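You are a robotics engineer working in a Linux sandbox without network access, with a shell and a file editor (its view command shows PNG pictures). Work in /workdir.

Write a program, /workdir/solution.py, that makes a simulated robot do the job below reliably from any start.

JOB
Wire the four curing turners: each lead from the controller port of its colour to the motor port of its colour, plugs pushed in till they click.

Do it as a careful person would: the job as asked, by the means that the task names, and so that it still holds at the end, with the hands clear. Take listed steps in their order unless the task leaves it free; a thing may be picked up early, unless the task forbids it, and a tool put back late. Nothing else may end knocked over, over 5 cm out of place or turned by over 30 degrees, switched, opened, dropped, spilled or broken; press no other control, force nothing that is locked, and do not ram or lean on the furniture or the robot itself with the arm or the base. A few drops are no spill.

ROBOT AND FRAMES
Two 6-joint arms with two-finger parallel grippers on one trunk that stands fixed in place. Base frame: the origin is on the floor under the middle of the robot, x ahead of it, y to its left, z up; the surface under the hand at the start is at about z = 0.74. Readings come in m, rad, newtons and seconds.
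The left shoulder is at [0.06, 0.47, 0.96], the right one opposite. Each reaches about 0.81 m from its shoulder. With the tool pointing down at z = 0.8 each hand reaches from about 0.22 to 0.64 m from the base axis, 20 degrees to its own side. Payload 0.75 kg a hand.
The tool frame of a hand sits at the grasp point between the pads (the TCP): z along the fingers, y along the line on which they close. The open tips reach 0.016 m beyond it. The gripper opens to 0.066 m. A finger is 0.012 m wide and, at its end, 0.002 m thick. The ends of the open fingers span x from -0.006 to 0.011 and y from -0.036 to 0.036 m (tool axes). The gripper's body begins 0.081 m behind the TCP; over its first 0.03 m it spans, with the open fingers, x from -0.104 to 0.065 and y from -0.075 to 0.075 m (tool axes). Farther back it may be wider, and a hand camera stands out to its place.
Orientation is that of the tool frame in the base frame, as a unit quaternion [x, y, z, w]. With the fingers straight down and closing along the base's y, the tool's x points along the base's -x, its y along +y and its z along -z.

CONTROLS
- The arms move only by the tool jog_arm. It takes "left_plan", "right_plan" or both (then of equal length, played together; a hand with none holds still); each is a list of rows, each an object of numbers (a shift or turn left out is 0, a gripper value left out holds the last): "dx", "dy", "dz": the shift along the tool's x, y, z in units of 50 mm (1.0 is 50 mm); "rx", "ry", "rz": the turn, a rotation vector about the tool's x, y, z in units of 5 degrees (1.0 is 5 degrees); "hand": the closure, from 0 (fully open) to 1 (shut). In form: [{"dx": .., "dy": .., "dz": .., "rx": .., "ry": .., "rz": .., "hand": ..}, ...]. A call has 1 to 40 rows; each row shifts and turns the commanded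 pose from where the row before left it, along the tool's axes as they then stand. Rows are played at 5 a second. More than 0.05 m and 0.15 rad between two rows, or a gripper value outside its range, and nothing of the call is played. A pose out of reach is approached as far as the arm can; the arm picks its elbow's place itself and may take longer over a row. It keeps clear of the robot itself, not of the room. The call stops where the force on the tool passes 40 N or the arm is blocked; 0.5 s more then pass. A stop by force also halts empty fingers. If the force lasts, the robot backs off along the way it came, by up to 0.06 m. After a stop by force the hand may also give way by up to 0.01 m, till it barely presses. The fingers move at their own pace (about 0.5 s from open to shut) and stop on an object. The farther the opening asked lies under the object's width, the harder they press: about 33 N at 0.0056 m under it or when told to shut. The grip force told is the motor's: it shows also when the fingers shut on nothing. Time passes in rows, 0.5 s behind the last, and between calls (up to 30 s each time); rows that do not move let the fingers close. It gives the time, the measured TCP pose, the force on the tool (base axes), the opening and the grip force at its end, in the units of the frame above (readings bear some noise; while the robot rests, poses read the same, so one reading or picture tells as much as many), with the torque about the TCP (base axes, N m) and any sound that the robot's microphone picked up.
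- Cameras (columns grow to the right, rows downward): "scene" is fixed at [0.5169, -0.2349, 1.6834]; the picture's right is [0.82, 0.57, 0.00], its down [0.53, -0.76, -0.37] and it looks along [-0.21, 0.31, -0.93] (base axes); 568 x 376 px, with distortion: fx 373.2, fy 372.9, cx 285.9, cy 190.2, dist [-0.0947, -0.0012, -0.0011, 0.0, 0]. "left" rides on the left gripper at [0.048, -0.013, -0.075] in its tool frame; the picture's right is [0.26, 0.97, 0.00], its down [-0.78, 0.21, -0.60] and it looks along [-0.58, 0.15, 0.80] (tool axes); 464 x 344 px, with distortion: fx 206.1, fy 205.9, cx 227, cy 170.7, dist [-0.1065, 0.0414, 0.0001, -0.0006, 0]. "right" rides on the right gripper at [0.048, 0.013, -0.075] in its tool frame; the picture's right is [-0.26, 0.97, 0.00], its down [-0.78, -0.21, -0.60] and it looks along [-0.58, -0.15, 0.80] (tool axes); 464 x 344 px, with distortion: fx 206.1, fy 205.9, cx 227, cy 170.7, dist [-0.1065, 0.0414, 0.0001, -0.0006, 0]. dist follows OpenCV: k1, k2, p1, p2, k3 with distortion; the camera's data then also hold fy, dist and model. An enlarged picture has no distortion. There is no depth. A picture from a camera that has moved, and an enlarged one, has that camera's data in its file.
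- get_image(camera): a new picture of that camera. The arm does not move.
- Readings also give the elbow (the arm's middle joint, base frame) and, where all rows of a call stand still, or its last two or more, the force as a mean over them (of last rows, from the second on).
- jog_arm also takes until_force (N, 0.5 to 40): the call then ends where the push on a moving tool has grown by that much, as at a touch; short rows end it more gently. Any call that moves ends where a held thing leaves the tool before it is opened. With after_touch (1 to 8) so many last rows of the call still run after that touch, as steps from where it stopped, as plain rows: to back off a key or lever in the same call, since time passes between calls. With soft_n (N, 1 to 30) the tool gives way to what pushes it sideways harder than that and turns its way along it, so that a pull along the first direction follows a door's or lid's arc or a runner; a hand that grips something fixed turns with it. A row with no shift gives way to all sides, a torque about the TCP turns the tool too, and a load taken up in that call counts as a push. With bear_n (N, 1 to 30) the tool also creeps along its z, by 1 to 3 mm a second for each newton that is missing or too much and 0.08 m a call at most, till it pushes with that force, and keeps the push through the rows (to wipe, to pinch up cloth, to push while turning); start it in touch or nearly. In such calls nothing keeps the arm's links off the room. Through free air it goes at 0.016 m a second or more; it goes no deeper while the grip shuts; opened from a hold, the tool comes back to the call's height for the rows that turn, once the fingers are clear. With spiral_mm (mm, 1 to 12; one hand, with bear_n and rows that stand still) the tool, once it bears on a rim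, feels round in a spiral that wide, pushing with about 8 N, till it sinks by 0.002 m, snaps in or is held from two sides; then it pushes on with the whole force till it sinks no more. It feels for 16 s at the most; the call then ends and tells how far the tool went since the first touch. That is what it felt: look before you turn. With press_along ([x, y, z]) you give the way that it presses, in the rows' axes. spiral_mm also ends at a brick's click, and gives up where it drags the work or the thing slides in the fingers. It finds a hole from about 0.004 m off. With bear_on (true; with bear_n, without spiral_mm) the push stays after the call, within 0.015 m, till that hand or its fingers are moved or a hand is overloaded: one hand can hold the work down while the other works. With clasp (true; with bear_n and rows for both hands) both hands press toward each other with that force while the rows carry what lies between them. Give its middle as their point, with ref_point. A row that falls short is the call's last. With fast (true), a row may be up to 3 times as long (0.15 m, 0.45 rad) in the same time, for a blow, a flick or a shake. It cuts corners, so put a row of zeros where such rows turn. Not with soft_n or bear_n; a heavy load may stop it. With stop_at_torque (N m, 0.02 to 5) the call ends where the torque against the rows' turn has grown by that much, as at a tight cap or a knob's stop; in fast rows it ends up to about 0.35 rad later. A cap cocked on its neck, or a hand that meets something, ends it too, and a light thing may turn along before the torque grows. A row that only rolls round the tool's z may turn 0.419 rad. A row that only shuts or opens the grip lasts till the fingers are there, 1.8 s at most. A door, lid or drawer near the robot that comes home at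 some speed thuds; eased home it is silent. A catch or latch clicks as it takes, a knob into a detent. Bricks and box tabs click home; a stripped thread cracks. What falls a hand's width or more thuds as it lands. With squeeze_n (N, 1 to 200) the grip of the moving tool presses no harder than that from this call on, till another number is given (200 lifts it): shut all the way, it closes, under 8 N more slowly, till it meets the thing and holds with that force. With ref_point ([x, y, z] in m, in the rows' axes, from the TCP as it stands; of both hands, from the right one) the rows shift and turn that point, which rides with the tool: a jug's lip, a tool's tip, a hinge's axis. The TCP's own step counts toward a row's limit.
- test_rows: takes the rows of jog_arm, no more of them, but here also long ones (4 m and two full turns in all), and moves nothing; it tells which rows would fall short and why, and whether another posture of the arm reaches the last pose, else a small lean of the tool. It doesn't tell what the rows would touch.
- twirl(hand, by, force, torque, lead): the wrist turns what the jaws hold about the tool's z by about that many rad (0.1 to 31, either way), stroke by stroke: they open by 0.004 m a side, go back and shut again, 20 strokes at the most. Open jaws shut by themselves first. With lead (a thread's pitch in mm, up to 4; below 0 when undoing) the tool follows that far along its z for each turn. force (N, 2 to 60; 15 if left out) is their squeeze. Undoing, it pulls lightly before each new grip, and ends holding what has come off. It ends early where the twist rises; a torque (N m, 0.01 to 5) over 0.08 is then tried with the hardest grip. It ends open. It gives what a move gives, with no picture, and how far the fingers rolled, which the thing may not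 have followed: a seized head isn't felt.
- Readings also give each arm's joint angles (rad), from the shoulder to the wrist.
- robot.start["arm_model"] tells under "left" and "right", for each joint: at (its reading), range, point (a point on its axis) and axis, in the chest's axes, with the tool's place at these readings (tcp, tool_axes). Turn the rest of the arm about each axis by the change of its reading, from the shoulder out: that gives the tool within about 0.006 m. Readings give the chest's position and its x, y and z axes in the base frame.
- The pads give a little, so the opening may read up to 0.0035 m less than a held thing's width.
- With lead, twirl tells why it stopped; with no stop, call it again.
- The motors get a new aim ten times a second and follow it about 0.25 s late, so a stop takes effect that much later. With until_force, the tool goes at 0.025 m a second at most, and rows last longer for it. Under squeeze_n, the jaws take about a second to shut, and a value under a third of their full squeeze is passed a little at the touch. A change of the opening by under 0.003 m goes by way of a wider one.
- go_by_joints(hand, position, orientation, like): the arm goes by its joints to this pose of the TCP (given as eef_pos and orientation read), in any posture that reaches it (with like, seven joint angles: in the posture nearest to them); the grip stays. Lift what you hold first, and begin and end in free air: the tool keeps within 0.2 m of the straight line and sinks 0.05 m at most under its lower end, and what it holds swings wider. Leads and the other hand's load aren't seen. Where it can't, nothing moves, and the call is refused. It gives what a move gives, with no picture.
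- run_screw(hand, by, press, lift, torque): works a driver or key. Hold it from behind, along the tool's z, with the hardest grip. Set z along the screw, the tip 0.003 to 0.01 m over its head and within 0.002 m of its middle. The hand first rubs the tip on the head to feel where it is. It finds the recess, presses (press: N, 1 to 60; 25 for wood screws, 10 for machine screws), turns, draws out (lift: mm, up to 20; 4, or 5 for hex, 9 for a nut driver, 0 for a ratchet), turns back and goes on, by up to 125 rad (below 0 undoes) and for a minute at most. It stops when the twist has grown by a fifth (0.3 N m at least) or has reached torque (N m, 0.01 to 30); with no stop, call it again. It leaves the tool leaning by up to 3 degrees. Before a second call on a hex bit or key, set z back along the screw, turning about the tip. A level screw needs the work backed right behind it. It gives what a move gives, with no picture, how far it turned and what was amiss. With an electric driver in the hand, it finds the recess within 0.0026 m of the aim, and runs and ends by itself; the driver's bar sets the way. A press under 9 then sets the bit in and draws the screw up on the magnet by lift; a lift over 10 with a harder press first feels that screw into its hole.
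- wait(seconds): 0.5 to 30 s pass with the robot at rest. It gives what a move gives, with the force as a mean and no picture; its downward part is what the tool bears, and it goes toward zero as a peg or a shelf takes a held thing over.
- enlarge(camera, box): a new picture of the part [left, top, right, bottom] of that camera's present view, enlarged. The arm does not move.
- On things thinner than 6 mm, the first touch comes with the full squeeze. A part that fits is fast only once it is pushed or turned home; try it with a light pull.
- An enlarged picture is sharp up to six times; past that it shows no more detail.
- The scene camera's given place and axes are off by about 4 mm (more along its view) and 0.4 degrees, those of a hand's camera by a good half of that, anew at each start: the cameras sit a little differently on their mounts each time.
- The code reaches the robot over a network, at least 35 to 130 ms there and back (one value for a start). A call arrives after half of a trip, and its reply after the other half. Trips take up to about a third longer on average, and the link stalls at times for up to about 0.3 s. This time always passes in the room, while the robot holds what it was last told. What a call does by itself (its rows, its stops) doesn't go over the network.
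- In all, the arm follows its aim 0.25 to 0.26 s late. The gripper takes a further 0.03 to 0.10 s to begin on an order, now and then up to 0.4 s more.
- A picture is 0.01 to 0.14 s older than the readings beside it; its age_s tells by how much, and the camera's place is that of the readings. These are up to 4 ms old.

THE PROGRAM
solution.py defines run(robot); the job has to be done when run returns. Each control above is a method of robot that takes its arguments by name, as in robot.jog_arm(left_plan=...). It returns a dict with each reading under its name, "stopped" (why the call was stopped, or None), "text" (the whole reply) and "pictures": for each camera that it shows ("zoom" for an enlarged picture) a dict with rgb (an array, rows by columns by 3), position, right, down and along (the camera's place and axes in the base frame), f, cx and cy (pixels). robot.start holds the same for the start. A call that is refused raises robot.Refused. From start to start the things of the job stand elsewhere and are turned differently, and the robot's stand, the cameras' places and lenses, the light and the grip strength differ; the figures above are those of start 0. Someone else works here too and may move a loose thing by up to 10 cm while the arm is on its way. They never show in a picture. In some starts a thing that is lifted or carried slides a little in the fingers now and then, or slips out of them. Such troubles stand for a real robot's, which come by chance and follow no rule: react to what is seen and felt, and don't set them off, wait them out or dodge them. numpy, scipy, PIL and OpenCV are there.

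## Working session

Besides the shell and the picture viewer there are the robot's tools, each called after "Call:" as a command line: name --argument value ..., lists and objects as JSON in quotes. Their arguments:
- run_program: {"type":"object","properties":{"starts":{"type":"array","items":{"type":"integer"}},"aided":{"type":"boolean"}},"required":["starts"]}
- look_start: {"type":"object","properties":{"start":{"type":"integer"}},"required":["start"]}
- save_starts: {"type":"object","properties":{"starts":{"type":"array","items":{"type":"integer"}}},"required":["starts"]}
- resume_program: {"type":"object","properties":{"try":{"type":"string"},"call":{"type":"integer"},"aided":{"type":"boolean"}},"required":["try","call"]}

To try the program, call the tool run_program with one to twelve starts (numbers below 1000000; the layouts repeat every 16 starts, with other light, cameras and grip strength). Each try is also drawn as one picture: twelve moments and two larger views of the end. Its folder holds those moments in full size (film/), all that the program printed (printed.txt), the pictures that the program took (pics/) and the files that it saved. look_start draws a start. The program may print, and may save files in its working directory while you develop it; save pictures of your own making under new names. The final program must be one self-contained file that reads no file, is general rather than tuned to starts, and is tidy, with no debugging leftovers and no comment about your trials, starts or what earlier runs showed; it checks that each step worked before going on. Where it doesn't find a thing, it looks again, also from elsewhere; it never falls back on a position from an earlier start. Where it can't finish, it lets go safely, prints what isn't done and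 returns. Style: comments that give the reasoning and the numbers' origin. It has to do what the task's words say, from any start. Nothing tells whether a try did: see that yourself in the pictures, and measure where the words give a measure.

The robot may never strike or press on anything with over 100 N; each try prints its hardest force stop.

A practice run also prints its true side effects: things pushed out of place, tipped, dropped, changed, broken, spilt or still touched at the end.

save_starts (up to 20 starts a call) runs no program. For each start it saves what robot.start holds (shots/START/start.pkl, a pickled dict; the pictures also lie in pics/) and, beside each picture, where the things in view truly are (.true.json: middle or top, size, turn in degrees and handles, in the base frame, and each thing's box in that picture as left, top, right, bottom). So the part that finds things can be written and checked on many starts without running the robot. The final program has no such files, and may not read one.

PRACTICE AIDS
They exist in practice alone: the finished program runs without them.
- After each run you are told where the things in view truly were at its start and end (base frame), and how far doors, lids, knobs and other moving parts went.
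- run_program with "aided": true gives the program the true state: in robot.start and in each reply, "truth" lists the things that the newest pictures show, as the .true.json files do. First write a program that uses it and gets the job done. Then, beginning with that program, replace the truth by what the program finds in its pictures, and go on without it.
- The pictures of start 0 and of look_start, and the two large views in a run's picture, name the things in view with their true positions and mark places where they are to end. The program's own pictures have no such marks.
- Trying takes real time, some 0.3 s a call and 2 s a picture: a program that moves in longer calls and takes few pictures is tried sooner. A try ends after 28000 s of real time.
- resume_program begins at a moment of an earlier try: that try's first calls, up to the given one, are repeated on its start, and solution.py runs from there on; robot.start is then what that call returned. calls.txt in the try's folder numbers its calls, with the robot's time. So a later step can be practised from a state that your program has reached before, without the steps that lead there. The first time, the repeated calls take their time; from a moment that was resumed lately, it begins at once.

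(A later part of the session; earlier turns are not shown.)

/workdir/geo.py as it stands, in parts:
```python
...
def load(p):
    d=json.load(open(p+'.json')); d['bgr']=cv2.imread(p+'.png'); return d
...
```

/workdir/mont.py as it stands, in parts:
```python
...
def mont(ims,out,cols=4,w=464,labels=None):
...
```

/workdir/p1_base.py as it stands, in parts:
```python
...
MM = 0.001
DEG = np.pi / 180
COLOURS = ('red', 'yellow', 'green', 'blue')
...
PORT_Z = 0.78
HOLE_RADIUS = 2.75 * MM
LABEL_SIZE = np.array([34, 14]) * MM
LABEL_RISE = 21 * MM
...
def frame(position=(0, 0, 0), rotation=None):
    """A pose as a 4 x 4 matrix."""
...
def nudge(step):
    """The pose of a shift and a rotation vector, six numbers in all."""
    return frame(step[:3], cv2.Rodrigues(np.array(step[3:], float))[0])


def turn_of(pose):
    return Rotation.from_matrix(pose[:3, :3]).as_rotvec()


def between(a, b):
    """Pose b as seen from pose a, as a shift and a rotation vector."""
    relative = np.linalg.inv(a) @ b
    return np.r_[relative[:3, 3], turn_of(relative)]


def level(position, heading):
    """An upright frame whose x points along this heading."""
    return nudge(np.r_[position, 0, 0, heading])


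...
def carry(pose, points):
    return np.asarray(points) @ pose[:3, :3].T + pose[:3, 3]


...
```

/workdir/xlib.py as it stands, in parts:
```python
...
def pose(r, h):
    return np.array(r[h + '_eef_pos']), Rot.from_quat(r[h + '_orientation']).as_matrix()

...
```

```bash
cd /workdir; cat > p2_vision.py <<'EOF'
# ---------------------------------------------------------------- pictures

# Hue and its tolerance (degrees) and the least saturation, once the table is balanced to white.
# Yellow and brass lie only 13 degrees apart, so their bands are narrow.
PAINT = {'red': (1, 14, 0.40), 'yellow': (52, 8, 0.42), 'green': (131, 28, 0.33),
         'blue': (214, 16, 0.36), 'brass': (35, 9, 0.33)}


def white_gain(rgb):
    """Channel gains that make the brightest pale surface, the table, neutral."""
    rgb = rgb.reshape(-1, 3).astype(np.float32)
    value = rgb.max(1)
    pale = (value - rgb.min(1) < 0.3 * value) & (value < 250)
    white = np.median(rgb[pale & (value >= np.percentile(value[pale], 85))], axis=0)
    return white.mean() / white


def camera_pose(picture):
    axes = np.column_stack([picture['right'], picture['down'], picture['along']])
    return frame(picture['position'], Rotation.from_matrix(axes).as_matrix())


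class View:
    """A white-balanced pinhole picture. 'read' is its camera's pose as read, 'pose' as believed."""

    def __init__(self, picture, gain):
        rgb = np.ascontiguousarray(picture['rgb'])
        self.f, self.centre = picture['f'], np.array([picture['cx'], picture['cy']])
        self.matrix = np.array([[self.f, 0, self.centre[0]], [0, self.f, self.centre[1]], [0, 0, 1]])
        if 'dist' in picture:
            rgb = cv2.undistort(rgb, self.matrix, np.array(picture['dist'], float))
        self.rgb = rgb.astype(np.float32) * np.float32(gain)
        self.size = np.array(rgb.shape[1::-1])
        self.read = self.pose = camera_pose(picture)
        self.hsv = cv2.cvtColor(cv2.GaussianBlur(self.rgb, (0, 0), 0.6), cv2.COLOR_RGB2HSV)
        self.fields = {}

    def paint(self, colour):
        """How much each pixel has this colour, from 0 to 1, in light and shadow alike."""
        if colour not in self.fields:
            hue, tolerance, least = PAINT[colour]
            off = np.abs((self.hsv[..., 0] - hue + 180) % 360 - 180)
            # The floor under the brightness keeps the grain of the black fingers from counting.
            saturation = self.hsv[..., 1] * self.hsv[..., 2] / (self.hsv[..., 2] + 6)
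            self.fields[colour] = (np.clip(0.5 + 1.2 * (tolerance - off) / tolerance, 0, 1)
                                   * np.clip(0.5 + (saturation - least) / 0.3, 0, 1)).astype(np.float32)
        return self.fields[colour]

    def local(self, points):
        return (np.asarray(points) - self.pose[:3, 3]) @ self.pose[:3, :3]

    def project(self, points):
        local = self.local(points)
        return self.centre + self.f * local[..., :2] / np.maximum(local[..., 2:], 0.01)

    def scale(self, point):
        """Pixels per metre at this point."""
        return self.f / max(self.local(point)[2], 0.01)

    def on_plane(self, pixels, height):
        """Where the rays through these pixels meet a level plane."""
        flat = (np.asarray(pixels, float) - self.centre) / self.f
        rays = np.concatenate([flat, np.ones_like(flat[..., :1])], -1) @ self.pose[:3, :3].T
        return self.pose[:3, 3] + rays * (height - self.pose[2, 3]) / np.minimum(rays[..., 2:], -1e-3)

    def shows(self, pixels, margin=0):
        return np.all((pixels >= margin) & (pixels <= self.size - 1 - margin), axis=-1)


def sample(image, pixels):
    """The image's values at an array of pixel places, rows by columns by 2."""
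    return cv2.remap(image, np.float32(pixels), None, cv2.INTER_LINEAR, borderMode=cv2.BORDER_REPLICATE)


def find_edges(view, field, pixels, normals, reach, gap=2.5):
    """How far along its normal each outline point is from the place where the field falls.

    The field tells which edge is meant. The place is then taken halfway between the plain
    colours on both sides, since a hue or saturation step lies off the true edge in a blurred picture.
    Returns the distances in pixels and a weight for each.
    """
    step = 0.5
    lag = int(round(gap / step))
    span = int(np.ceil(reach / step)) + 2 * lag
    along = np.arange(-span, span + 1) * step
    tangents = normals[:, ::-1] * [1, -1]
    grid = pixels[:, None] + along[None, :, None] * normals[:, None]
    grids = [grid + shift * tangents[:, None] for shift in (-1, 0, 1)]
    amount = np.mean([sample(field, g) for g in grids], axis=0)
    rgb = np.mean([sample(view.rgb, g) for g in grids], axis=0)
    inner = slice(2 * lag, -2 * lag)
    fall = (np.roll(amount, lag, 1) - np.roll(amount, -lag, 1))[:, inner]
    change = np.linalg.norm(np.roll(rgb, 2, 1) - np.roll(rgb, -2, 1), axis=2)[:, inner]
    score = np.maximum(fall, 0) * np.sqrt(change) * (1 - 0.4 * (along[inner] / (reach + step)) ** 2)
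    best = score.argmax(1)
    rows = np.arange(len(pixels))
    window = rgb[rows[:, None], (best + 2 * lag)[:, None] + np.arange(-lag, lag + 1)]
    contrast = window[:, 0] - window[:, -1]
    strength = np.linalg.norm(contrast, axis=1)
    share = np.einsum('nkc,nc->nk', window - window[:, -1:], contrast) / (strength[:, None] ** 2 + 1e-6)
    distance = along[best + 2 * lag] + step * (np.clip(share, 0, 1).sum(1) - 0.5 - lag)
    weight = np.clip((fall[rows, best] - 0.08) / 0.25, 0, 1) * np.clip((strength - 4) / 12, 0, 1)
    return distance, weight * view.shows(pixels + distance[:, None] * normals, gap)


def best_shift(field, pixels, normals, reach, band):
    """The shift of a whole outline that best has the field inside it and not outside, and its score."""
    pad = int(np.ceil(reach + band)) + 2
    soft = cv2.GaussianBlur(field, (0, 0), max(0.5 * band, 0.5))
    soft = cv2.copyMakeBorder(soft, pad, pad, pad, pad, cv2.BORDER_REPLICATE)
    reach = int(reach)
    total = np.zeros((2 * reach + 1,) * 2, np.float32)
    seen = np.all((pixels >= 0) & (pixels < field.shape[::-1]), axis=1)
    for pixel, normal in zip(pixels[seen], normals[seen]):
        inside, outside = (soft[v:v + 2 * reach + 1, u:u + 2 * reach + 1] for u, v in
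                           np.rint([pixel - band * normal, pixel + band * normal]).astype(int) + pad - reach)
        total += np.maximum(inside - outside, -0.2)
    v, u = np.unravel_index(total.argmax(), total.shape)
    return np.array([u - reach, v - reach], float), total[v, u] / max(seen.sum(), 1)


def shifted(view, pose, shift):
    """The pose moved across the line of sight by so many pixels."""
    return frame(view.pose[:3, :2] @ shift / view.scale(pose[:3, 3])) @ pose


def fit_pose(view, measure, pose, prior, spread, reaches):
    """Fit a pose to edges, near a prior with this spread (shift and turn in the thing's axes).

    measure(pose, reach) gives outline points in the thing's frame, their normals in the picture,
    the pixels where their edges were found, and weights. Returns the pose, the share of the
    outline that lies on an edge, and the pose's covariance.
    """
    spread = np.asarray(spread, float)
    for reach in reaches:
        points, normals, found, weight = measure(pose, reach)
        if np.count_nonzero(weight) < 8:
            return pose, 0.0, np.diag(spread ** 2)
        slack = max(0.5, 0.25 * reach)

        def misfit(candidate):
            return np.sum((view.project(carry(candidate, points)) - found) * normals, axis=1)

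        for _ in range(4):
            error = misfit(pose)
            slope = np.column_stack([(misfit(pose @ nudge(1e-5 * axis)) - error) / 1e-5 for axis in np.eye(6)])
            # Neighbouring points err alike, so the whole outline counts as 30 points at the most.
            trust = weight / (1 + (error / slack) ** 2) ** 2 / slack ** 2 * min(1, 30 / len(points))
            stiffness = slope.T @ (slope * trust[:, None]) + np.diag(spread ** -2)
            pull = slope.T @ (trust * error) + between(prior, pose) / spread ** 2
            pose = pose @ nudge(-np.linalg.solve(stiffness, pull))
    return pose, float(np.mean((weight > 0.2) & (np.abs(misfit(pose)) < 1.2))), np.linalg.inv(stiffness)


def outward(view, pose, points, directions):
    """Unit normals in the picture for outline points of a port's face, given their outward directions."""
    base = view.project(carry(pose, points))
    tangents = view.project(carry(pose, points + 1e-4 * np.cross([1, 0, 0], directions))) - base
    normals = tangents[:, ::-1] * [1, -1] / np.linalg.norm(tangents, axis=1, keepdims=True)
    away = view.project(carry(pose, points + 1e-4 * directions)) - base
    return base, normals * np.sign(np.sum(normals * away, axis=1))[:, None]


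# ---------------------------------------------------------------- ports

def label_outline():
    """Points along the label's four edges in the port's frame, with their outward directions."""
    points, directions = [], []
    for axis, count in ((0, 8), (1, 14)):
        for sign in (-1, 1):
            edge = np.zeros((count, 2))
            edge[:, axis], edge[:, 1 - axis] = sign, np.linspace(-0.85, 0.85, count)
            points.append(edge * LABEL_SIZE / 2 + [0, LABEL_RISE])
            directions.append(np.tile(sign * np.eye(2)[axis], (count, 1)))
    return (np.insert(np.vstack(part), 0, 0, axis=1) for part in (points, directions))


LABEL_POINTS, LABEL_DIRECTIONS = label_outline()
LABEL_CORNERS = np.array([[0, y * LABEL_SIZE[0] / 2, LABEL_RISE + z * LABEL_SIZE[1] / 2]
                          for y, z in ((1, 1), (-1, 1), (-1, -1), (1, -1))])
PORT_MARKS = np.vstack([LABEL_CORNERS, np.zeros(3)])
RIM = np.array([[0, np.cos(a), np.sin(a)] for a in np.linspace(0, 2 * np.pi, 16, endpoint=False)])


def find_hole(view, pose, reach):
    """The shift in pixels from the expected hole to a round patch unlike its surround, and its contrast.

    The hole is shiny and mirrors whatever faces it, so any colour counts that differs from the
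    face in the same way all round.
    """
    steps = np.arange(-np.ceil(reach), np.ceil(reach) + 0.1, 0.5 if reach < 6 else 1.0)
    shifts = np.stack(np.meshgrid(steps, steps), -1).reshape(-1, 2)
    log = np.log(cv2.GaussianBlur(view.rgb, (0, 0), 0.7) + 12)
    inside, outside = (sample(log, view.project(carry(pose, RIM * HOLE_RADIUS * size)) + shifts[:, None])
                       for size in (0.68, 1.35))
    step = inside - outside
    usual = step.mean(1)
    agree = np.einsum('nkc,nc->nk', step, usual) / (np.linalg.norm(usual, axis=1, keepdims=True) + 1e-6)
    score = np.sort(agree, axis=1)[:, 2:8].mean(1) / np.sqrt(3)
    return shifts[score.argmax()], float(score.max())


def hole_edges(view, pose, shift):
    """The rim's points, normals, found pixels and weights for a hole lying this far from its pose."""
    points = RIM * HOLE_RADIUS
    pixels, normals = outward(view, pose, points, RIM)
    pixels = pixels + shift
    radius = HOLE_RADIUS * view.scale(pose[:3, 3])
    middle = view.project(pose[:3, 3]) + shift
    core = sample(view.rgb, (middle + 0.6 * (pixels - middle))[None])[0].mean(0)
    face = np.median(sample(view.rgb, (middle + 1.5 * (pixels - middle))[None])[0], axis=0)
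    field = np.clip((view.rgb - face) @ (core - face) / (np.sum((core - face) ** 2) + 1), 0, 1)
    distance, weight = find_edges(view, np.float32(field), pixels, normals, max(1, 0.2 * radius),
                                  np.clip(0.4 * radius, 1, 2.5))
    return points, normals, pixels + distance[:, None] * normals, weight


def fit_port(view, colour, guess, spread, search=0.0):
    """Fit a port's label and hole, looked for within 'search' metres of the guess.

    Returns the pose, the share of the label's outline found and the hole's contrast (0 if unseen).
    """
    field, scale = view.paint(colour), view.scale(guess[:3, 3])
    gap = np.clip(1.2 * MM * scale, 1.0, 2.5)
    # Closing the lettering leaves the label's outline as the only edge of its colour.
    width = 2 * int(1.3 * MM * scale) + 3
    field = cv2.morphologyEx(field, cv2.MORPH_CLOSE, cv2.getStructuringElement(cv2.MORPH_ELLIPSE, (width, width)))
    pose = guess
    if search:
        shift, _ = best_shift(field, *outward(view, pose, LABEL_POINTS, LABEL_DIRECTIONS),
                              search * scale, max(1.0, 1.2 * MM * scale))
        pose = shifted(view, pose, shift)

    def label(pose, reach):
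        pixels, normals = outward(view, pose, LABEL_POINTS, LABEL_DIRECTIONS)
        distance, weight = find_edges(view, field, pixels, normals, reach, gap)
        return LABEL_POINTS, normals, pixels + distance[:, None] * normals, weight

    reaches = [max(1.5, size * MM * scale) for size in (2.5, 1.5, 0.8, 0.4)]
    pose, share, _ = fit_pose(view, label, pose, guess, spread, reaches)
    if not view.shows(view.project(pose[:3, 3]), HOLE_RADIUS * scale):
        return pose, share, 0.0
    shift, contrast = find_hole(view, pose, max(2.0, 2 * MM * scale))
    if contrast < 0.05:
        return pose, share, 0.0
    hole = hole_edges(view, pose, shift)

    def both(pose, reach):
        return [np.concatenate(pair) for pair in zip(label(pose, reach), hole)]

    pose, _, _ = fit_pose(view, both, pose, guess, spread, [max(reaches[0], 4 * np.linalg.norm(shift)), 3, 1.5])
    return pose, share, contrast


def blobs(mask, least):
    contours, _ = cv2.findContours(mask.astype(np.uint8), cv2.RETR_EXTERNAL, cv2.CHAIN_APPROX_NONE)
    return [c[:, 0].astype(float) for c in contours if cv2.contourArea(c) >= least]


def label_guess(view, contour):
    """The upright port whose label would have this outline, or None if it is no such rectangle."""
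    hull = cv2.convexHull(np.float32(contour))
    quad = cv2.approxPolyN(hull, 4).reshape(-1, 2) if len(hull) > 4 else hull.reshape(-1, 2)
    if len(quad) != 4 or cv2.contourArea(np.float32(contour)) < 0.6 * cv2.contourArea(quad):
        return None
    start = view.on_plane(quad.mean(0), PORT_Z + LABEL_RISE) - [0, 0, LABEL_RISE]
    if np.linalg.norm(start - view.pose[:3, 3]) > 0.9:
        return None
    expected = view.project(carry(level(start, 0), LABEL_CORNERS))
    orders = [np.roll(q, k, axis=0) for q in (quad, quad[::-1]) for k in range(4)]
    quad = min(orders, key=lambda q: np.sum((q - expected) ** 2))

    def misfit(x):
        corners = view.project(carry(level(x[:3], x[3]), LABEL_CORNERS))
        return np.r_[(corners - quad).ravel(), (x[2] - PORT_Z) / 0.02, x[3] / (15 * DEG)]

    result = least_squares(misfit, np.r_[start, 0], x_scale=[0.01, 0.01, 0.01, 0.2], max_nfev=20)
    if np.abs(result.fun[:8]).max() > 1.5 + 0.12 * np.linalg.norm(quad[0] - quad[1]):
        return None
    return level(result.x[:3], result.x[3])


def find_ports(view):
    """All ports in plain sight, as (name, pose); a name is (colour, 'motor' or 'controller')."""
    ports = {}
    for colour in COLOURS:
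        mask = cv2.morphologyEx(np.uint8(view.paint(colour) > 0.4), cv2.MORPH_CLOSE, np.ones((3, 3)))
        for contour in blobs(mask, 60):
            guess = label_guess(view, contour) if view.shows(contour, 2).all() else None
            if guess is None:
                continue
            pose, share, contrast = fit_port(view, colour, guess, [0.03] * 3 + [5 * DEG, 5 * DEG, 12 * DEG])
            # A label lying on top of a box, or a plug, fits no upright face with a hole at port height.
            if share < 0.7 or contrast < 0.08 or abs(pose[2, 3] - PORT_Z) > 0.05 or pose[2, 2] < np.cos(14 * DEG):
                continue
            around = view.project(carry(pose, RIM * 3 * HOLE_RADIUS))
            brass = np.mean(sample(view.hsv[..., 1], around[None]) > 0.3) > 0.5
            name = (colour, 'motor' if brass else 'controller')
            if name not in ports or share > ports[name][1]:
                ports[name] = (pose, share)
    return {name: pose for name, (pose, _) in ports.items()}


EOF
cat > off.py <<'EOF'
import pickle,glob,json,sys
def lib(parts=('p1_base.py','p2_vision.py')):
    g={}
    for p in parts: exec(compile(open('/workdir/'+p).read(),p,'exec'),g)
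    return g
def pics(run):
    log=pickle.load(open(f'/workdir/runs/{run}/log.pkl','rb'))
    return [(e[1],e[2],list(e[3]['pictures'].values())[0],e[3].get('truth'),e[4] if len(e)>4 else None) for e in log if e[0]=='pic']
EOF
cat > /tmp/t.py <<'EOF'
import sys; sys.path.insert(0,'/workdir')
from off import *; from mont import mont; import time
g=lib(); globals().update(g)
# measure label and hole from close views: free corner homography
rows=[]
for run in ['006_start3','006_start31','006_start13','006_start47','003_start0']:
    P=pics(run); gain={}
    for cam,box,p,truth,r in P:
        if cam=='scene': continue
        gain.setdefault(cam,white_gain(p['rgb']))
        if box is None or p['f']<350: continue
        v=View(p,gain[cam])
        for c in COLOURS:
            mask=cv2.morphologyEx(np.uint8(v.paint(c)>0.4),cv2.MORPH_CLOSE,np.ones((3,3)))
            for ct in blobs(mask,1500):
                if not v.shows(ct,3).all(): continue
                q=label_guess(v,ct)
                if q is None: continue
                pix,n=outward(v,q,LABEL_POINTS,LABEL_DIRECTIONS)
                f=cv2.morphologyEx(v.paint(c),cv2.MORPH_CLOSE,np.ones((9,9)))
                d,w=find_edges(v,f,pix,n,8); found=pix+d[:,None]*n
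                sh,con=find_hole(v,q,25)
                if con<0.1 or w.mean()<0.9: continue
                hp,hn,hf,hw=hole_edges(v,q,sh)
                def res(x):
                    T=q@nudge(x[:6]); L=LABEL_POINTS.copy(); L[:,2]=(L[:,2]-LABEL_RISE)*x[6]/14+x[7]*MM
                    return np.r_[np.sum((v.project(carry(T,L))-found)*n,1),np.sum((v.project(carry(T,RIM*x[8]*MM))-hf)*hn,1)*hw]
                s=least_squares(res,[0]*6+[14,21,2.75],loss='soft_l1',f_scale=0.3,x_scale=[1e-3]*3+[.02]*3+[1,1,1])
                T=q@nudge(s.x[:6])
                brass=v.hsv[...,1][tuple(np.int_(v.project(carry(T,[0,0.007,0.004]))[::-1]))]>0.3
                rows.append((brass,c,*s.x[6:]))
                print(run[4:],cam[0],c[0],'M' if brass else 'C',s.x[6:].round(2),np.std(s.fun).round(2),T[:3,3].round(4),np.degrees(turn_of(T)).round(1),round(con,2))
EOF
python3 /tmp/t.py | head -60
```

```text
start3 l r C [12.83 26.03  3.46] 0.07 [0.5235 0.0319 0.7648] [-2.4  1.2  0.7] 0.55
start3 l y C [12.82 26.    3.47] 0.06 [ 0.5226 -0.011   0.7673] [-2.8  1.  -0.1] 0.49
start31 l r C [12.84 26.26  3.45] 0.06 [0.5345 0.0932 0.7689] [-1.6 -1.9  3.1] 0.55
start31 l r M [12.73 26.01  3.48] 0.06 [0.5353 0.1871 0.7712] [-1.9 -1.2  2.7] 0.62
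start13 r y C [12.9  26.19  3.49] 0.06 [0.5302 0.1026 0.7579] [2.3 3.2 1.8] 0.51
start13 r g C [12.84 26.04  3.46] 0.05 [0.5313 0.0598 0.7563] [1.9 3.7 1.2] 0.45
start13 r b C [12.97 26.32  3.43] 0.1 [0.5338 0.0167 0.7535] [1.6 3.2 0.8] 0.63
start13 r b M [12.8  26.07  3.62] 0.07 [ 0.5288 -0.0963  0.7539] [ 1.7  3.5 -2.7] 0.38
start13 r g M [12.79 26.01  3.55] 0.07 [ 0.5275 -0.1892  0.7561] [ 1.9  3.1 -3.6] 0.4
start47 l r C [12.82 26.24  3.45] 0.05 [0.5325 0.0909 0.7696] [-1.7 -1.9  3. ] 0.51
start0 r b M [12.83 26.37  3.5 ] 0.08 [ 0.5289 -0.1419  0.7671] [ 2.4 -0.9 -4.1] 0.53
start0 r y C [12.66 25.74  3.38] 0.12 [0.5291 0.04   0.7692] [ 3.   2.9 -1.4] 0.86
start0 r g C [12.85 26.24  3.48] 0.06 [ 0.5285 -0.0029  0.7667] [ 2.4  0.3 -2.9] 0.42
start0 r b C [12.75 25.94  3.43] 0.06 [ 0.5269 -0.0458  0.7647] [ 2.5  2.3 -2.9] 0.42
start0 l r M [11.34 25.45  3.17] 0.98 [0.5301 0.1893 0.7712] [ 0.1 -0.7  2.8] 0.79
start0 l r C [13.15 26.45  3.29] 0.2 [0.5313 0.0962 0.7687] [ 0.6 -0.6  2.8] 0.63
start0 l y C [12.64 26.1   3.34] 0.09 [0.5307 0.0527 0.7695] [ 0.2 -0.3  1.7] 0.62
start0 l g C [12.68 25.94  3.32] 0.07 [0.5311 0.0096 0.7697] [-0.2  0.4  0.5] 0.48
```

```bash
cd /workdir; sed -i 's/^HOLE_RADIUS = .*/HOLE_RADIUS = 3.25 * MM/; s/^LABEL_SIZE = .*/LABEL_SIZE = np.array([32, 12]) * MM/; s/^LABEL_RISE = .*/LABEL_RISE = 24.5 * MM/' p1_base.py
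cat > /tmp/t.py <<'EOF'
import sys; sys.path.insert(0,'/workdir')
from off import *; from mont import mont; import time
g=lib(); globals().update(g)
allobs={}
for run in ['006_start3','006_start31','006_start13','006_start47']:
    P=pics(run); gain={}; obs=[]; line=[]
    for i,(cam,box,p,truth,r) in enumerate(P):
        if cam=='scene': continue
        gain.setdefault(cam,white_gain(p['rgb']))
        v=View(p,gain[cam]); t=time.time()
        ports=find_ports(v)
        line.append(f"{i}{'z' if box else ''}:"+''.join(n[0][0].upper() if n[1]=='motor' else n[0][0] for n in ports))
        for n,T in ports.items(): obs.append((cam,r['time'],n,T,v.read,v.f,v.centre,v.project(carry(T,PORT_MARKS)),r))
    print(run,' '.join(line),round(time.time()-t,2))
    allobs[run]=obs
pickle.dump(allobs,open('/tmp/obs.pkl','wb'))
EOF
python3 /tmp/t.py
cat > /tmp/ba.py <<'EOF'
import sys; sys.path.insert(0,'/workdir')
from off import *
g=lib(); globals().update(g); np.set_printoptions(suppress=True,linewidth=200)
for run,obs in pickle.load(open('/tmp/obs.pkl','rb')).items():
    names=sorted({o[2] for o in obs}); stops=sorted({(o[0],o[1]) for o in obs},key=lambda s:s[1])
    tcp={(o[0],o[1]):np.array(o[8][o[0]+'_eef_pos']) for o in obs}
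    init={n:np.median([o[3][:3,3] for o in obs if o[2]==n],0) for n in names}
    N=len(names)
    def res(x):
        r=[]
        for cam,t,n,T,read,f,c,uv,_ in obs:
            k=names.index(n); d=x[4*N+6*stops.index((cam,t)):][:6]; p=tcp[cam,t]
            C=frame(p+d[:3])@nudge(np.r_[0,0,0,d[3:]])@frame(-p)@read
            L=carry(np.linalg.inv(C)@level(x[4*k:4*k+3],x[4*k+3]),PORT_MARKS)
            r.append((c+f*L[:,:2]/L[:,2:]-uv).ravel()/0.2)
        D=x[4*N:].reshape(-1,6)
        return np.r_[np.concatenate(r),(D[:,:3]/0.005).ravel(),(D[:,3:]/0.1).ravel()]
    s=least_squares(res,np.r_[np.concatenate([np.r_[init[n],0] for n in names]),np.zeros(6*len(stops))],loss='soft_l1',x_scale='jac',max_nfev=30)
    print(run,'rms px',(0.2*np.std(s.fun[:10*len(obs)])).round(2))
    print('  ',' '.join(f"{n[0][0]}{n[1][0]}({s.x[4*k]:.4f},{s.x[4*k+1]:.4f},{s.x[4*k+2]:.4f},{np.degrees(s.x[4*k+3]):.1f})" for k,n in enumerate(names)))
    for k,st in enumerate(stops):
        d=s.x[4*N+6*k:][:6]; r=[o[8] for o in obs if (o[0],o[1])==st][0]; R=Rotation.from_quat(r[st[0]+'_orientation']).as_matrix()
        print('  ',st[0][0],tcp[st].round(2),sum((o[0],o[1])==st for o in obs),(d[:3]*1000).round(1),np.degrees(d[3:]).round(1),'tool',np.degrees(R.T@d[3:]).round(1))
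EOF
python3 /tmp/ba.py
```

```text
006_start3 1:Y 2z:Rr 3z: 4:Yygb 5z:rygbB 6z:RrY 7:Y 8:yg 9z:ry 10:R 11z: 12:Y 13z: 14:Rr 15z: 16:rygb 17z: 18:yg 19z: 20z:ygb 21:y 22z:Ygb 23z:yg 24:b 25:gb 26z: 27: 28z: 29: 30z: 31:G 32z: 33:gb 34z: 0.02
006_start31 1:Yyg 2z:ryg 3z:Y 4:Yyg 5z:gbB 6z:Yy 7: 8:y 9z:r 10:Y 11z:R 12:Y 13z: 14:Y 15z: 16:y 17z: 18:G 19z: 20z:GBb 21:yGgb 22z:GB 23z:rRygb 24: 25:ygb 26z: 27:GB 28z: 29:G 30z: 31:B 32z: 33:gb 34z: 0.02
006_start13 1:Yygb 2z:Rrygb 3z:RY 4:Yygb 5z:GbB 6z:rYyg 7:y 8: 9z: 10: 11z: 12:Y 13z: 14: 15z: 16:R 17z: 18: 19z: 20z:GBb 21:ygb 22z:GB 23z:rygb 24:G 25:ygb 26z:ygb 27:b 28z:B 29:G 30z:G 31:b 32z: 33:b 34z: 0.03
006_start47 1:Yyg 2z:ryg 3z:Y 4:Yy 5z:gb 6z:rYy 7: 8:y 9z:r 10:Y 11z: 12:Y 13z: 14:Y 15z: 16:y 17z: 18: 19z: 20z:GBb 21:yg 22z:G 23z:rRygb 24: 25:ygb 26z: 27: 28z: 29:G 30z: 31: 32z: 33:gb 34z: 0.03
006_start3 rms px 70.55
   bc(0.5127,-0.0864,0.7861,2.0) bm(0.5075,-0.1846,0.7727,3.0) gc(0.5152,-0.0454,0.7824,4.0) gm(0.5340,-0.2639,0.7874,10.0) rc(0.5094,0.0314,0.7753,2.0) rm(0.5102,0.1263,0.7706,2.3) yc(0.5129,-0.0073,0.7802,3.1) ym(0.5064,0.2112,0.7730,2.8)
   l [0.36 0.22 0.93] 3 [ 2.2 -0.   2.1] [-0.  -1.1  0.1] tool [-0.  -1.1 -0.1]
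   l [0.36 0.02 0.93] 12 [4.8 1.  6.8] [-0.  -1.2  0.1] tool [-0.  -1.2 -0.1]
   l [0.4  0.12 0.95] 1 [-0.5  3.9 -0.3] [0.3 0.1 1.9] tool [-0.5  0.1 -1.8]
   l [ 0.4  -0.    0.83] 4 [0.4 1.1 1.9] [-0.  -0.8  0.6] tool [-0.2 -0.8 -0.6]
   l [0.4  0.12 0.82] 1 [ 0.6 -0.7 -2.5] [ 1.7  0.9 -0.4] tool [-1.4  0.9  1.1]
   l [0.4  0.2  0.82] 1 [-0.8 -2.3 -1.2] [ 0.4  1.2 -2.3] tool [0.6 1.2 2.3]
   l [0.43 0.13 0.8 ] 2 [-5.5 -1.6 -2.3] [ 0.9  4.6 -1.2] tool [0.9 4.6 0.9]
   l [0.43 0.04 0.8 ] 4 [-2.2 -2.6 -1.7] [0.2 1.1 0.3] tool [ 0.3  1.1 -0.5]
   r [ 0.36 -0.22  0.93] 5 [-1.2 -1.4 -3.7] [-1.4  2.  -0.1] tool [ 1.1  1.9 -0.9]
   r [ 0.36 -0.02  0.93] 6 [-12.   -3.3  21.1] [-2.8  9.9  2.1] tool [ 0.6  9.9 -3.5]
   r [ 0.4  -0.12  0.95] 1 [-6.5  2.5 -5.8] [1.4 5.7 2.3] tool [-1.5  5.7 -2.2]
   r [ 0.4  -0.08  0.84] 2 [-8.2 -2.8 -1.5] [-0.4  0.9 -1.2] tool [0.9 0.8 0.9]
   r [ 0.37 -0.2   0.8 ] 1 [ 0.1 -0.1  0.2] [ 0.6 -0.1 -0. ] tool [-0.6 -0.   0.2]
   r [ 0.4  -0.14  0.8 ] 2 [ 0.8 -3.7  0.7] [ 0.9 -1.9 -1.2] tool [ 0.4 -2.1  1.2]
006_start31 rms px 0.9
   bc(0.5175,-0.0241,0.7860,4.1) bm(0.5236,-0.1164,0.7873,4.5) gc(0.5211,0.0153,0.7824,4.5) gm(0.5269,-0.2060,0.7896,4.5) rc(0.5187,0.0945,0.7798,4.4) rm(0.5154,0.1909,0.7781,2.8) yc(0.5198,0.0550,0.7811,4.8) ym(0.5102,0.2755,0.7764,3.4)
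   l [0.36 0.22 0.94] 7 [-1.   2.  -0.6] [1.  0.2 0. ] tool [-0.7  0.2  0.7]
   l [0.36 0.02 0.93] 8 [2.7 4.  3. ] [ 1.  -0.5  0.2] tool [-0.9 -0.5  0.5]
   l [0.4  0.09 0.84] 2 [-0.4  0.6  1.4] [ 1.4 -0.6  0.3] tool [-1.4 -0.7  0.3]
   l [0.4  0.21 0.83] 2 [-0.5  2.9 -0.9] [ 0.4  0.4 -0.4] tool [-0.2  0.4  0.5]
   l [0.4  0.29 0.83] 1 [-4.  -0.4 -0.4] [ 1.6  1.3 -1.3] tool [-0.9  1.3  1.8]
   l [0.39 0.19 0.8 ] 1 [-4.7 -0.8  0.7] [-0.1 -0.3 -0.7] tool [ 0.3 -0.3  0.7]
   l [0.4  0.12 0.8 ] 1 [-0.5  0.2  1.3] [ 0.6 -0.6 -0.3] tool [-0.6 -0.3  0.5]
   r [ 0.36 -0.22  0.94] 4 [ 7.4 -1.8 -0.7] [ 0.2 -1.4 -1.8] tool [ 1.1 -1.4  1.4]
   r [ 0.36 -0.02  0.93] 11 [ 6.2 -6.3 -5.2] [ 0.3  0.2 -1. ] tool [0.5 0.2 0.9]
   r [0.4  0.01 0.83] 3 [ 4.  -3.  -1.6] [-0.7  0.7 -1.3] tool [1.2 0.7 0.9]
   r [ 0.4  -0.11  0.82] 2 [ 5.2 -3.6  1.4] [ 0.2 -0.5 -0.5] tool [ 0.  -0.4  0.5]
   r [ 0.4  -0.19  0.83] 1 [ 2.6 -2.5  4.5] [ 0.9 -1.5 -1.1] tool [-0.4 -1.5  1.3]
   r [ 0.46 -0.07  0.8 ] 1 [0.4 0.3 2.1] [ 0.  -1.1  1.4] tool [-1.  -0.9 -1.1]
   r [ 0.47 -0.03  0.8 ] 2 [5.5 1.3 1.4] [-0.3 -0.5 -2. ] tool [ 1.  -0.5  1.8]
006_start13 rms px 2.8
   bc(0.5328,0.0175,0.7653,-5.6) bm(0.5241,-0.0881,0.7627,-5.6) gc(0.5297,0.0603,0.7703,-5.9) gm(0.5169,-0.1836,0.7602,-6.7) rc(0.5257,0.1431,0.7778,0.2) rm(0.5315,0.2375,0.7819,-3.5) yc(0.5277,0.1018,0.7744,-4.5) ym(0.5016,0.3097,0.8048,-2.4)
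   l [0.36 0.22 0.93] 11 [-4.5 -1.1 -1.3] [ 0.7  0.6 -1.1] tool [0.3 0.6 1.3]
   l [0.36 0.02 0.93] 11 [-29.7  -7.6   2.2] [ 0.5  1.  -1.7] tool [0.9 1.  1.6]
   l [0.4  0.12 0.94] 1 [2.8 0.1 3.1] [-0.2 -0.6  0.1] tool [ 0.2 -0.6 -0.2]
   l [0.4  0.38 0.83] 1 [-3.6 -4.3  4.9] [ -5.7 -10.3  -8.1] tool [  8.6 -10.3   4.9]
   l [0.42 0.23 0.79] 1 [3.  0.7 1.6] [-2.6 -3.7  2.9] tool [ 1.3 -3.9 -3.5]
   r [ 0.36 -0.22  0.94] 3 [-4.6 -0.6  5.3] [ 2.7 -0.4  1.8] tool [-3.2 -0.4  0.7]
   r [ 0.36 -0.02  0.93] 9 [-5.2  6.  10.8] [ 3.8 -3.8  2.3] tool [-4.3 -3.8  1.1]
   r [ 0.4  -0.12  0.95] 1 [ -2.5  -1.  -10.3] [-1.1  5.8 -3.4] tool [1.4 5.8 3.3]
   r [0.4  0.07 0.87] 6 [2.1 0.5 4.9] [ 1.3 -1.2 -1.1] tool [-0.8 -1.3  1.5]
   r [ 0.4  -0.05  0.84] 2 [2.4 2.5 1.5] [ 1.2 -0.6  1. ] tool [-1.5 -0.6 -0.4]
   r [ 0.4  -0.13  0.84] 2 [-0.9  1.1 -1.6] [0.4 0.5 0.4] tool [-0.6  0.5 -0.2]
   r [ 0.46 -0.03  0.81] 1 [ 4.9  5.6 -1.4] [-0.4  0.5  2.8] tool [-0.5  0.5 -2.8]
   r [0.44 0.02 0.83] 1 [5.8 2.5 2.3] [ 1.6 -1.7  1.8] tool [-2.5 -1.  -1.1]
006_start47 rms px 1.38
   bc(0.5132,-0.0250,0.7866,4.1) bm(0.5239,-0.1152,0.7844,4.0) gc(0.5175,0.0147,0.7826,4.8) gm(0.5235,-0.2064,0.7885,5.2) rc(0.5171,0.0922,0.7785,4.7) rm(0.5118,0.1936,0.7789,3.9) yc(0.5183,0.0529,0.7796,4.8) ym(0.5076,0.2727,0.7757,3.5)
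   l [0.36 0.22 0.93] 7 [-0.   1.3 -1.8] [0.9 0.2 0.1] tool [-0.8  0.2  0.6]
   l [0.36 0.02 0.93] 7 [2.7 5.3 3.7] [ 0.8 -0.2  0.2] tool [-0.7 -0.2  0.4]
   l [0.4  0.09 0.84] 2 [0.1 0.3 0.5] [ 1.4 -0.1  0.3] tool [-1.4 -0.1  0.3]
   l [0.4  0.21 0.83] 1 [-3.3  0.6 -0.9] [ 0.3  0.5 -1.1] tool [0.1 0.5 1.2]
   l [0.4  0.29 0.83] 1 [-2.6 -1.  -0.9] [ 0.7  2.3 -1.4] tool [-0.1  2.3  1.5]
   l [0.39 0.19 0.8 ] 1 [-6.7  0.4 -0.5] [ 0.5  0.3 -2. ] tool [0.3 0.3 2.1]
   l [0.4  0.12 0.8 ] 1 [-0.4 -1.7  0.3] [ 0.7 -0.1  0.1] tool [-0.7  0.1  0.1]
   r [ 0.36 -0.22  0.94] 3 [ 6.6 -1.7  0.5] [ 0.3 -0.5 -1.6] tool [ 0.9 -0.5  1.3]
   r [ 0.36 -0.02  0.93] 8 [ 1.7 -8.  -3.5] [ 0.5  0.4 -0.6] tool [0.1 0.4 0.8]
   r [0.4  0.01 0.83] 3 [ 1.7 -2.6 -1.7] [-1.4  0.7 -1.3] tool [1.8 0.7 0.6]
   r [ 0.4  -0.19  0.83] 1 [ 1.6 -1.4  3. ] [-0.6 -1.1 -0.6] tool [ 0.8 -1.1  0.3]
   r [ 0.47 -0.03  0.8 ] 2 [ 2.3 -0.2  1. ] [ 0.1 -0.8 -0.8] tool [ 0.3 -0.8  0.8]
```

```bash
cd /workdir; cat > /tmp/t2.py <<'EOF'
import sys; sys.path.insert(0,'/workdir')
from off import *; from mont import mont; import time
g=lib(); globals().update(g)
o=[]
for run,idx in [('006_start31',[6,4]),('006_start47',[5,11]),('006_start3',[19,27])]:
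    P=pics(run); gain={}
    for i,(cam,box,p,truth,r) in enumerate(P):
        if cam=='scene': continue
        gain.setdefault(cam,white_gain(p['rgb']))
        if i not in idx: continue
        view=View(p,gain[cam]); im=np.clip(view.rgb[:,:,::-1],0,255).astype(np.uint8).copy()
        M=np.zeros_like(im)
        for colour,bgr in zip(COLOURS,[(0,0,255),(0,255,255),(0,255,0),(255,100,0)]):
            M+=(view.paint(colour)[...,None]*bgr).astype(np.uint8)
            mask = cv2.morphologyEx(np.uint8(view.paint(colour) > 0.4), cv2.MORPH_CLOSE, np.ones((3, 3)))
            for contour in blobs(mask, 60):
                guess = label_guess(view, contour) if view.shows(contour, 2).all() else None
                t='x'
                if guess is not None:
                    pose, share, contrast = fit_port(view, colour, guess, [0.03] * 3 + [5 * DEG, 5 * DEG, 12 * DEG])
                    t=f'{share:.1f},{contrast:.2f}'
                cv2.putText(M,t,tuple(np.int_(contour.max(0))-[30,-10]),0,0.4,(255,255,255),1)
        o+=[im,M]
mont(o,'v/a.png',4,464)
EOF
python3 /tmp/t2.py
```

```text
(no output)
```

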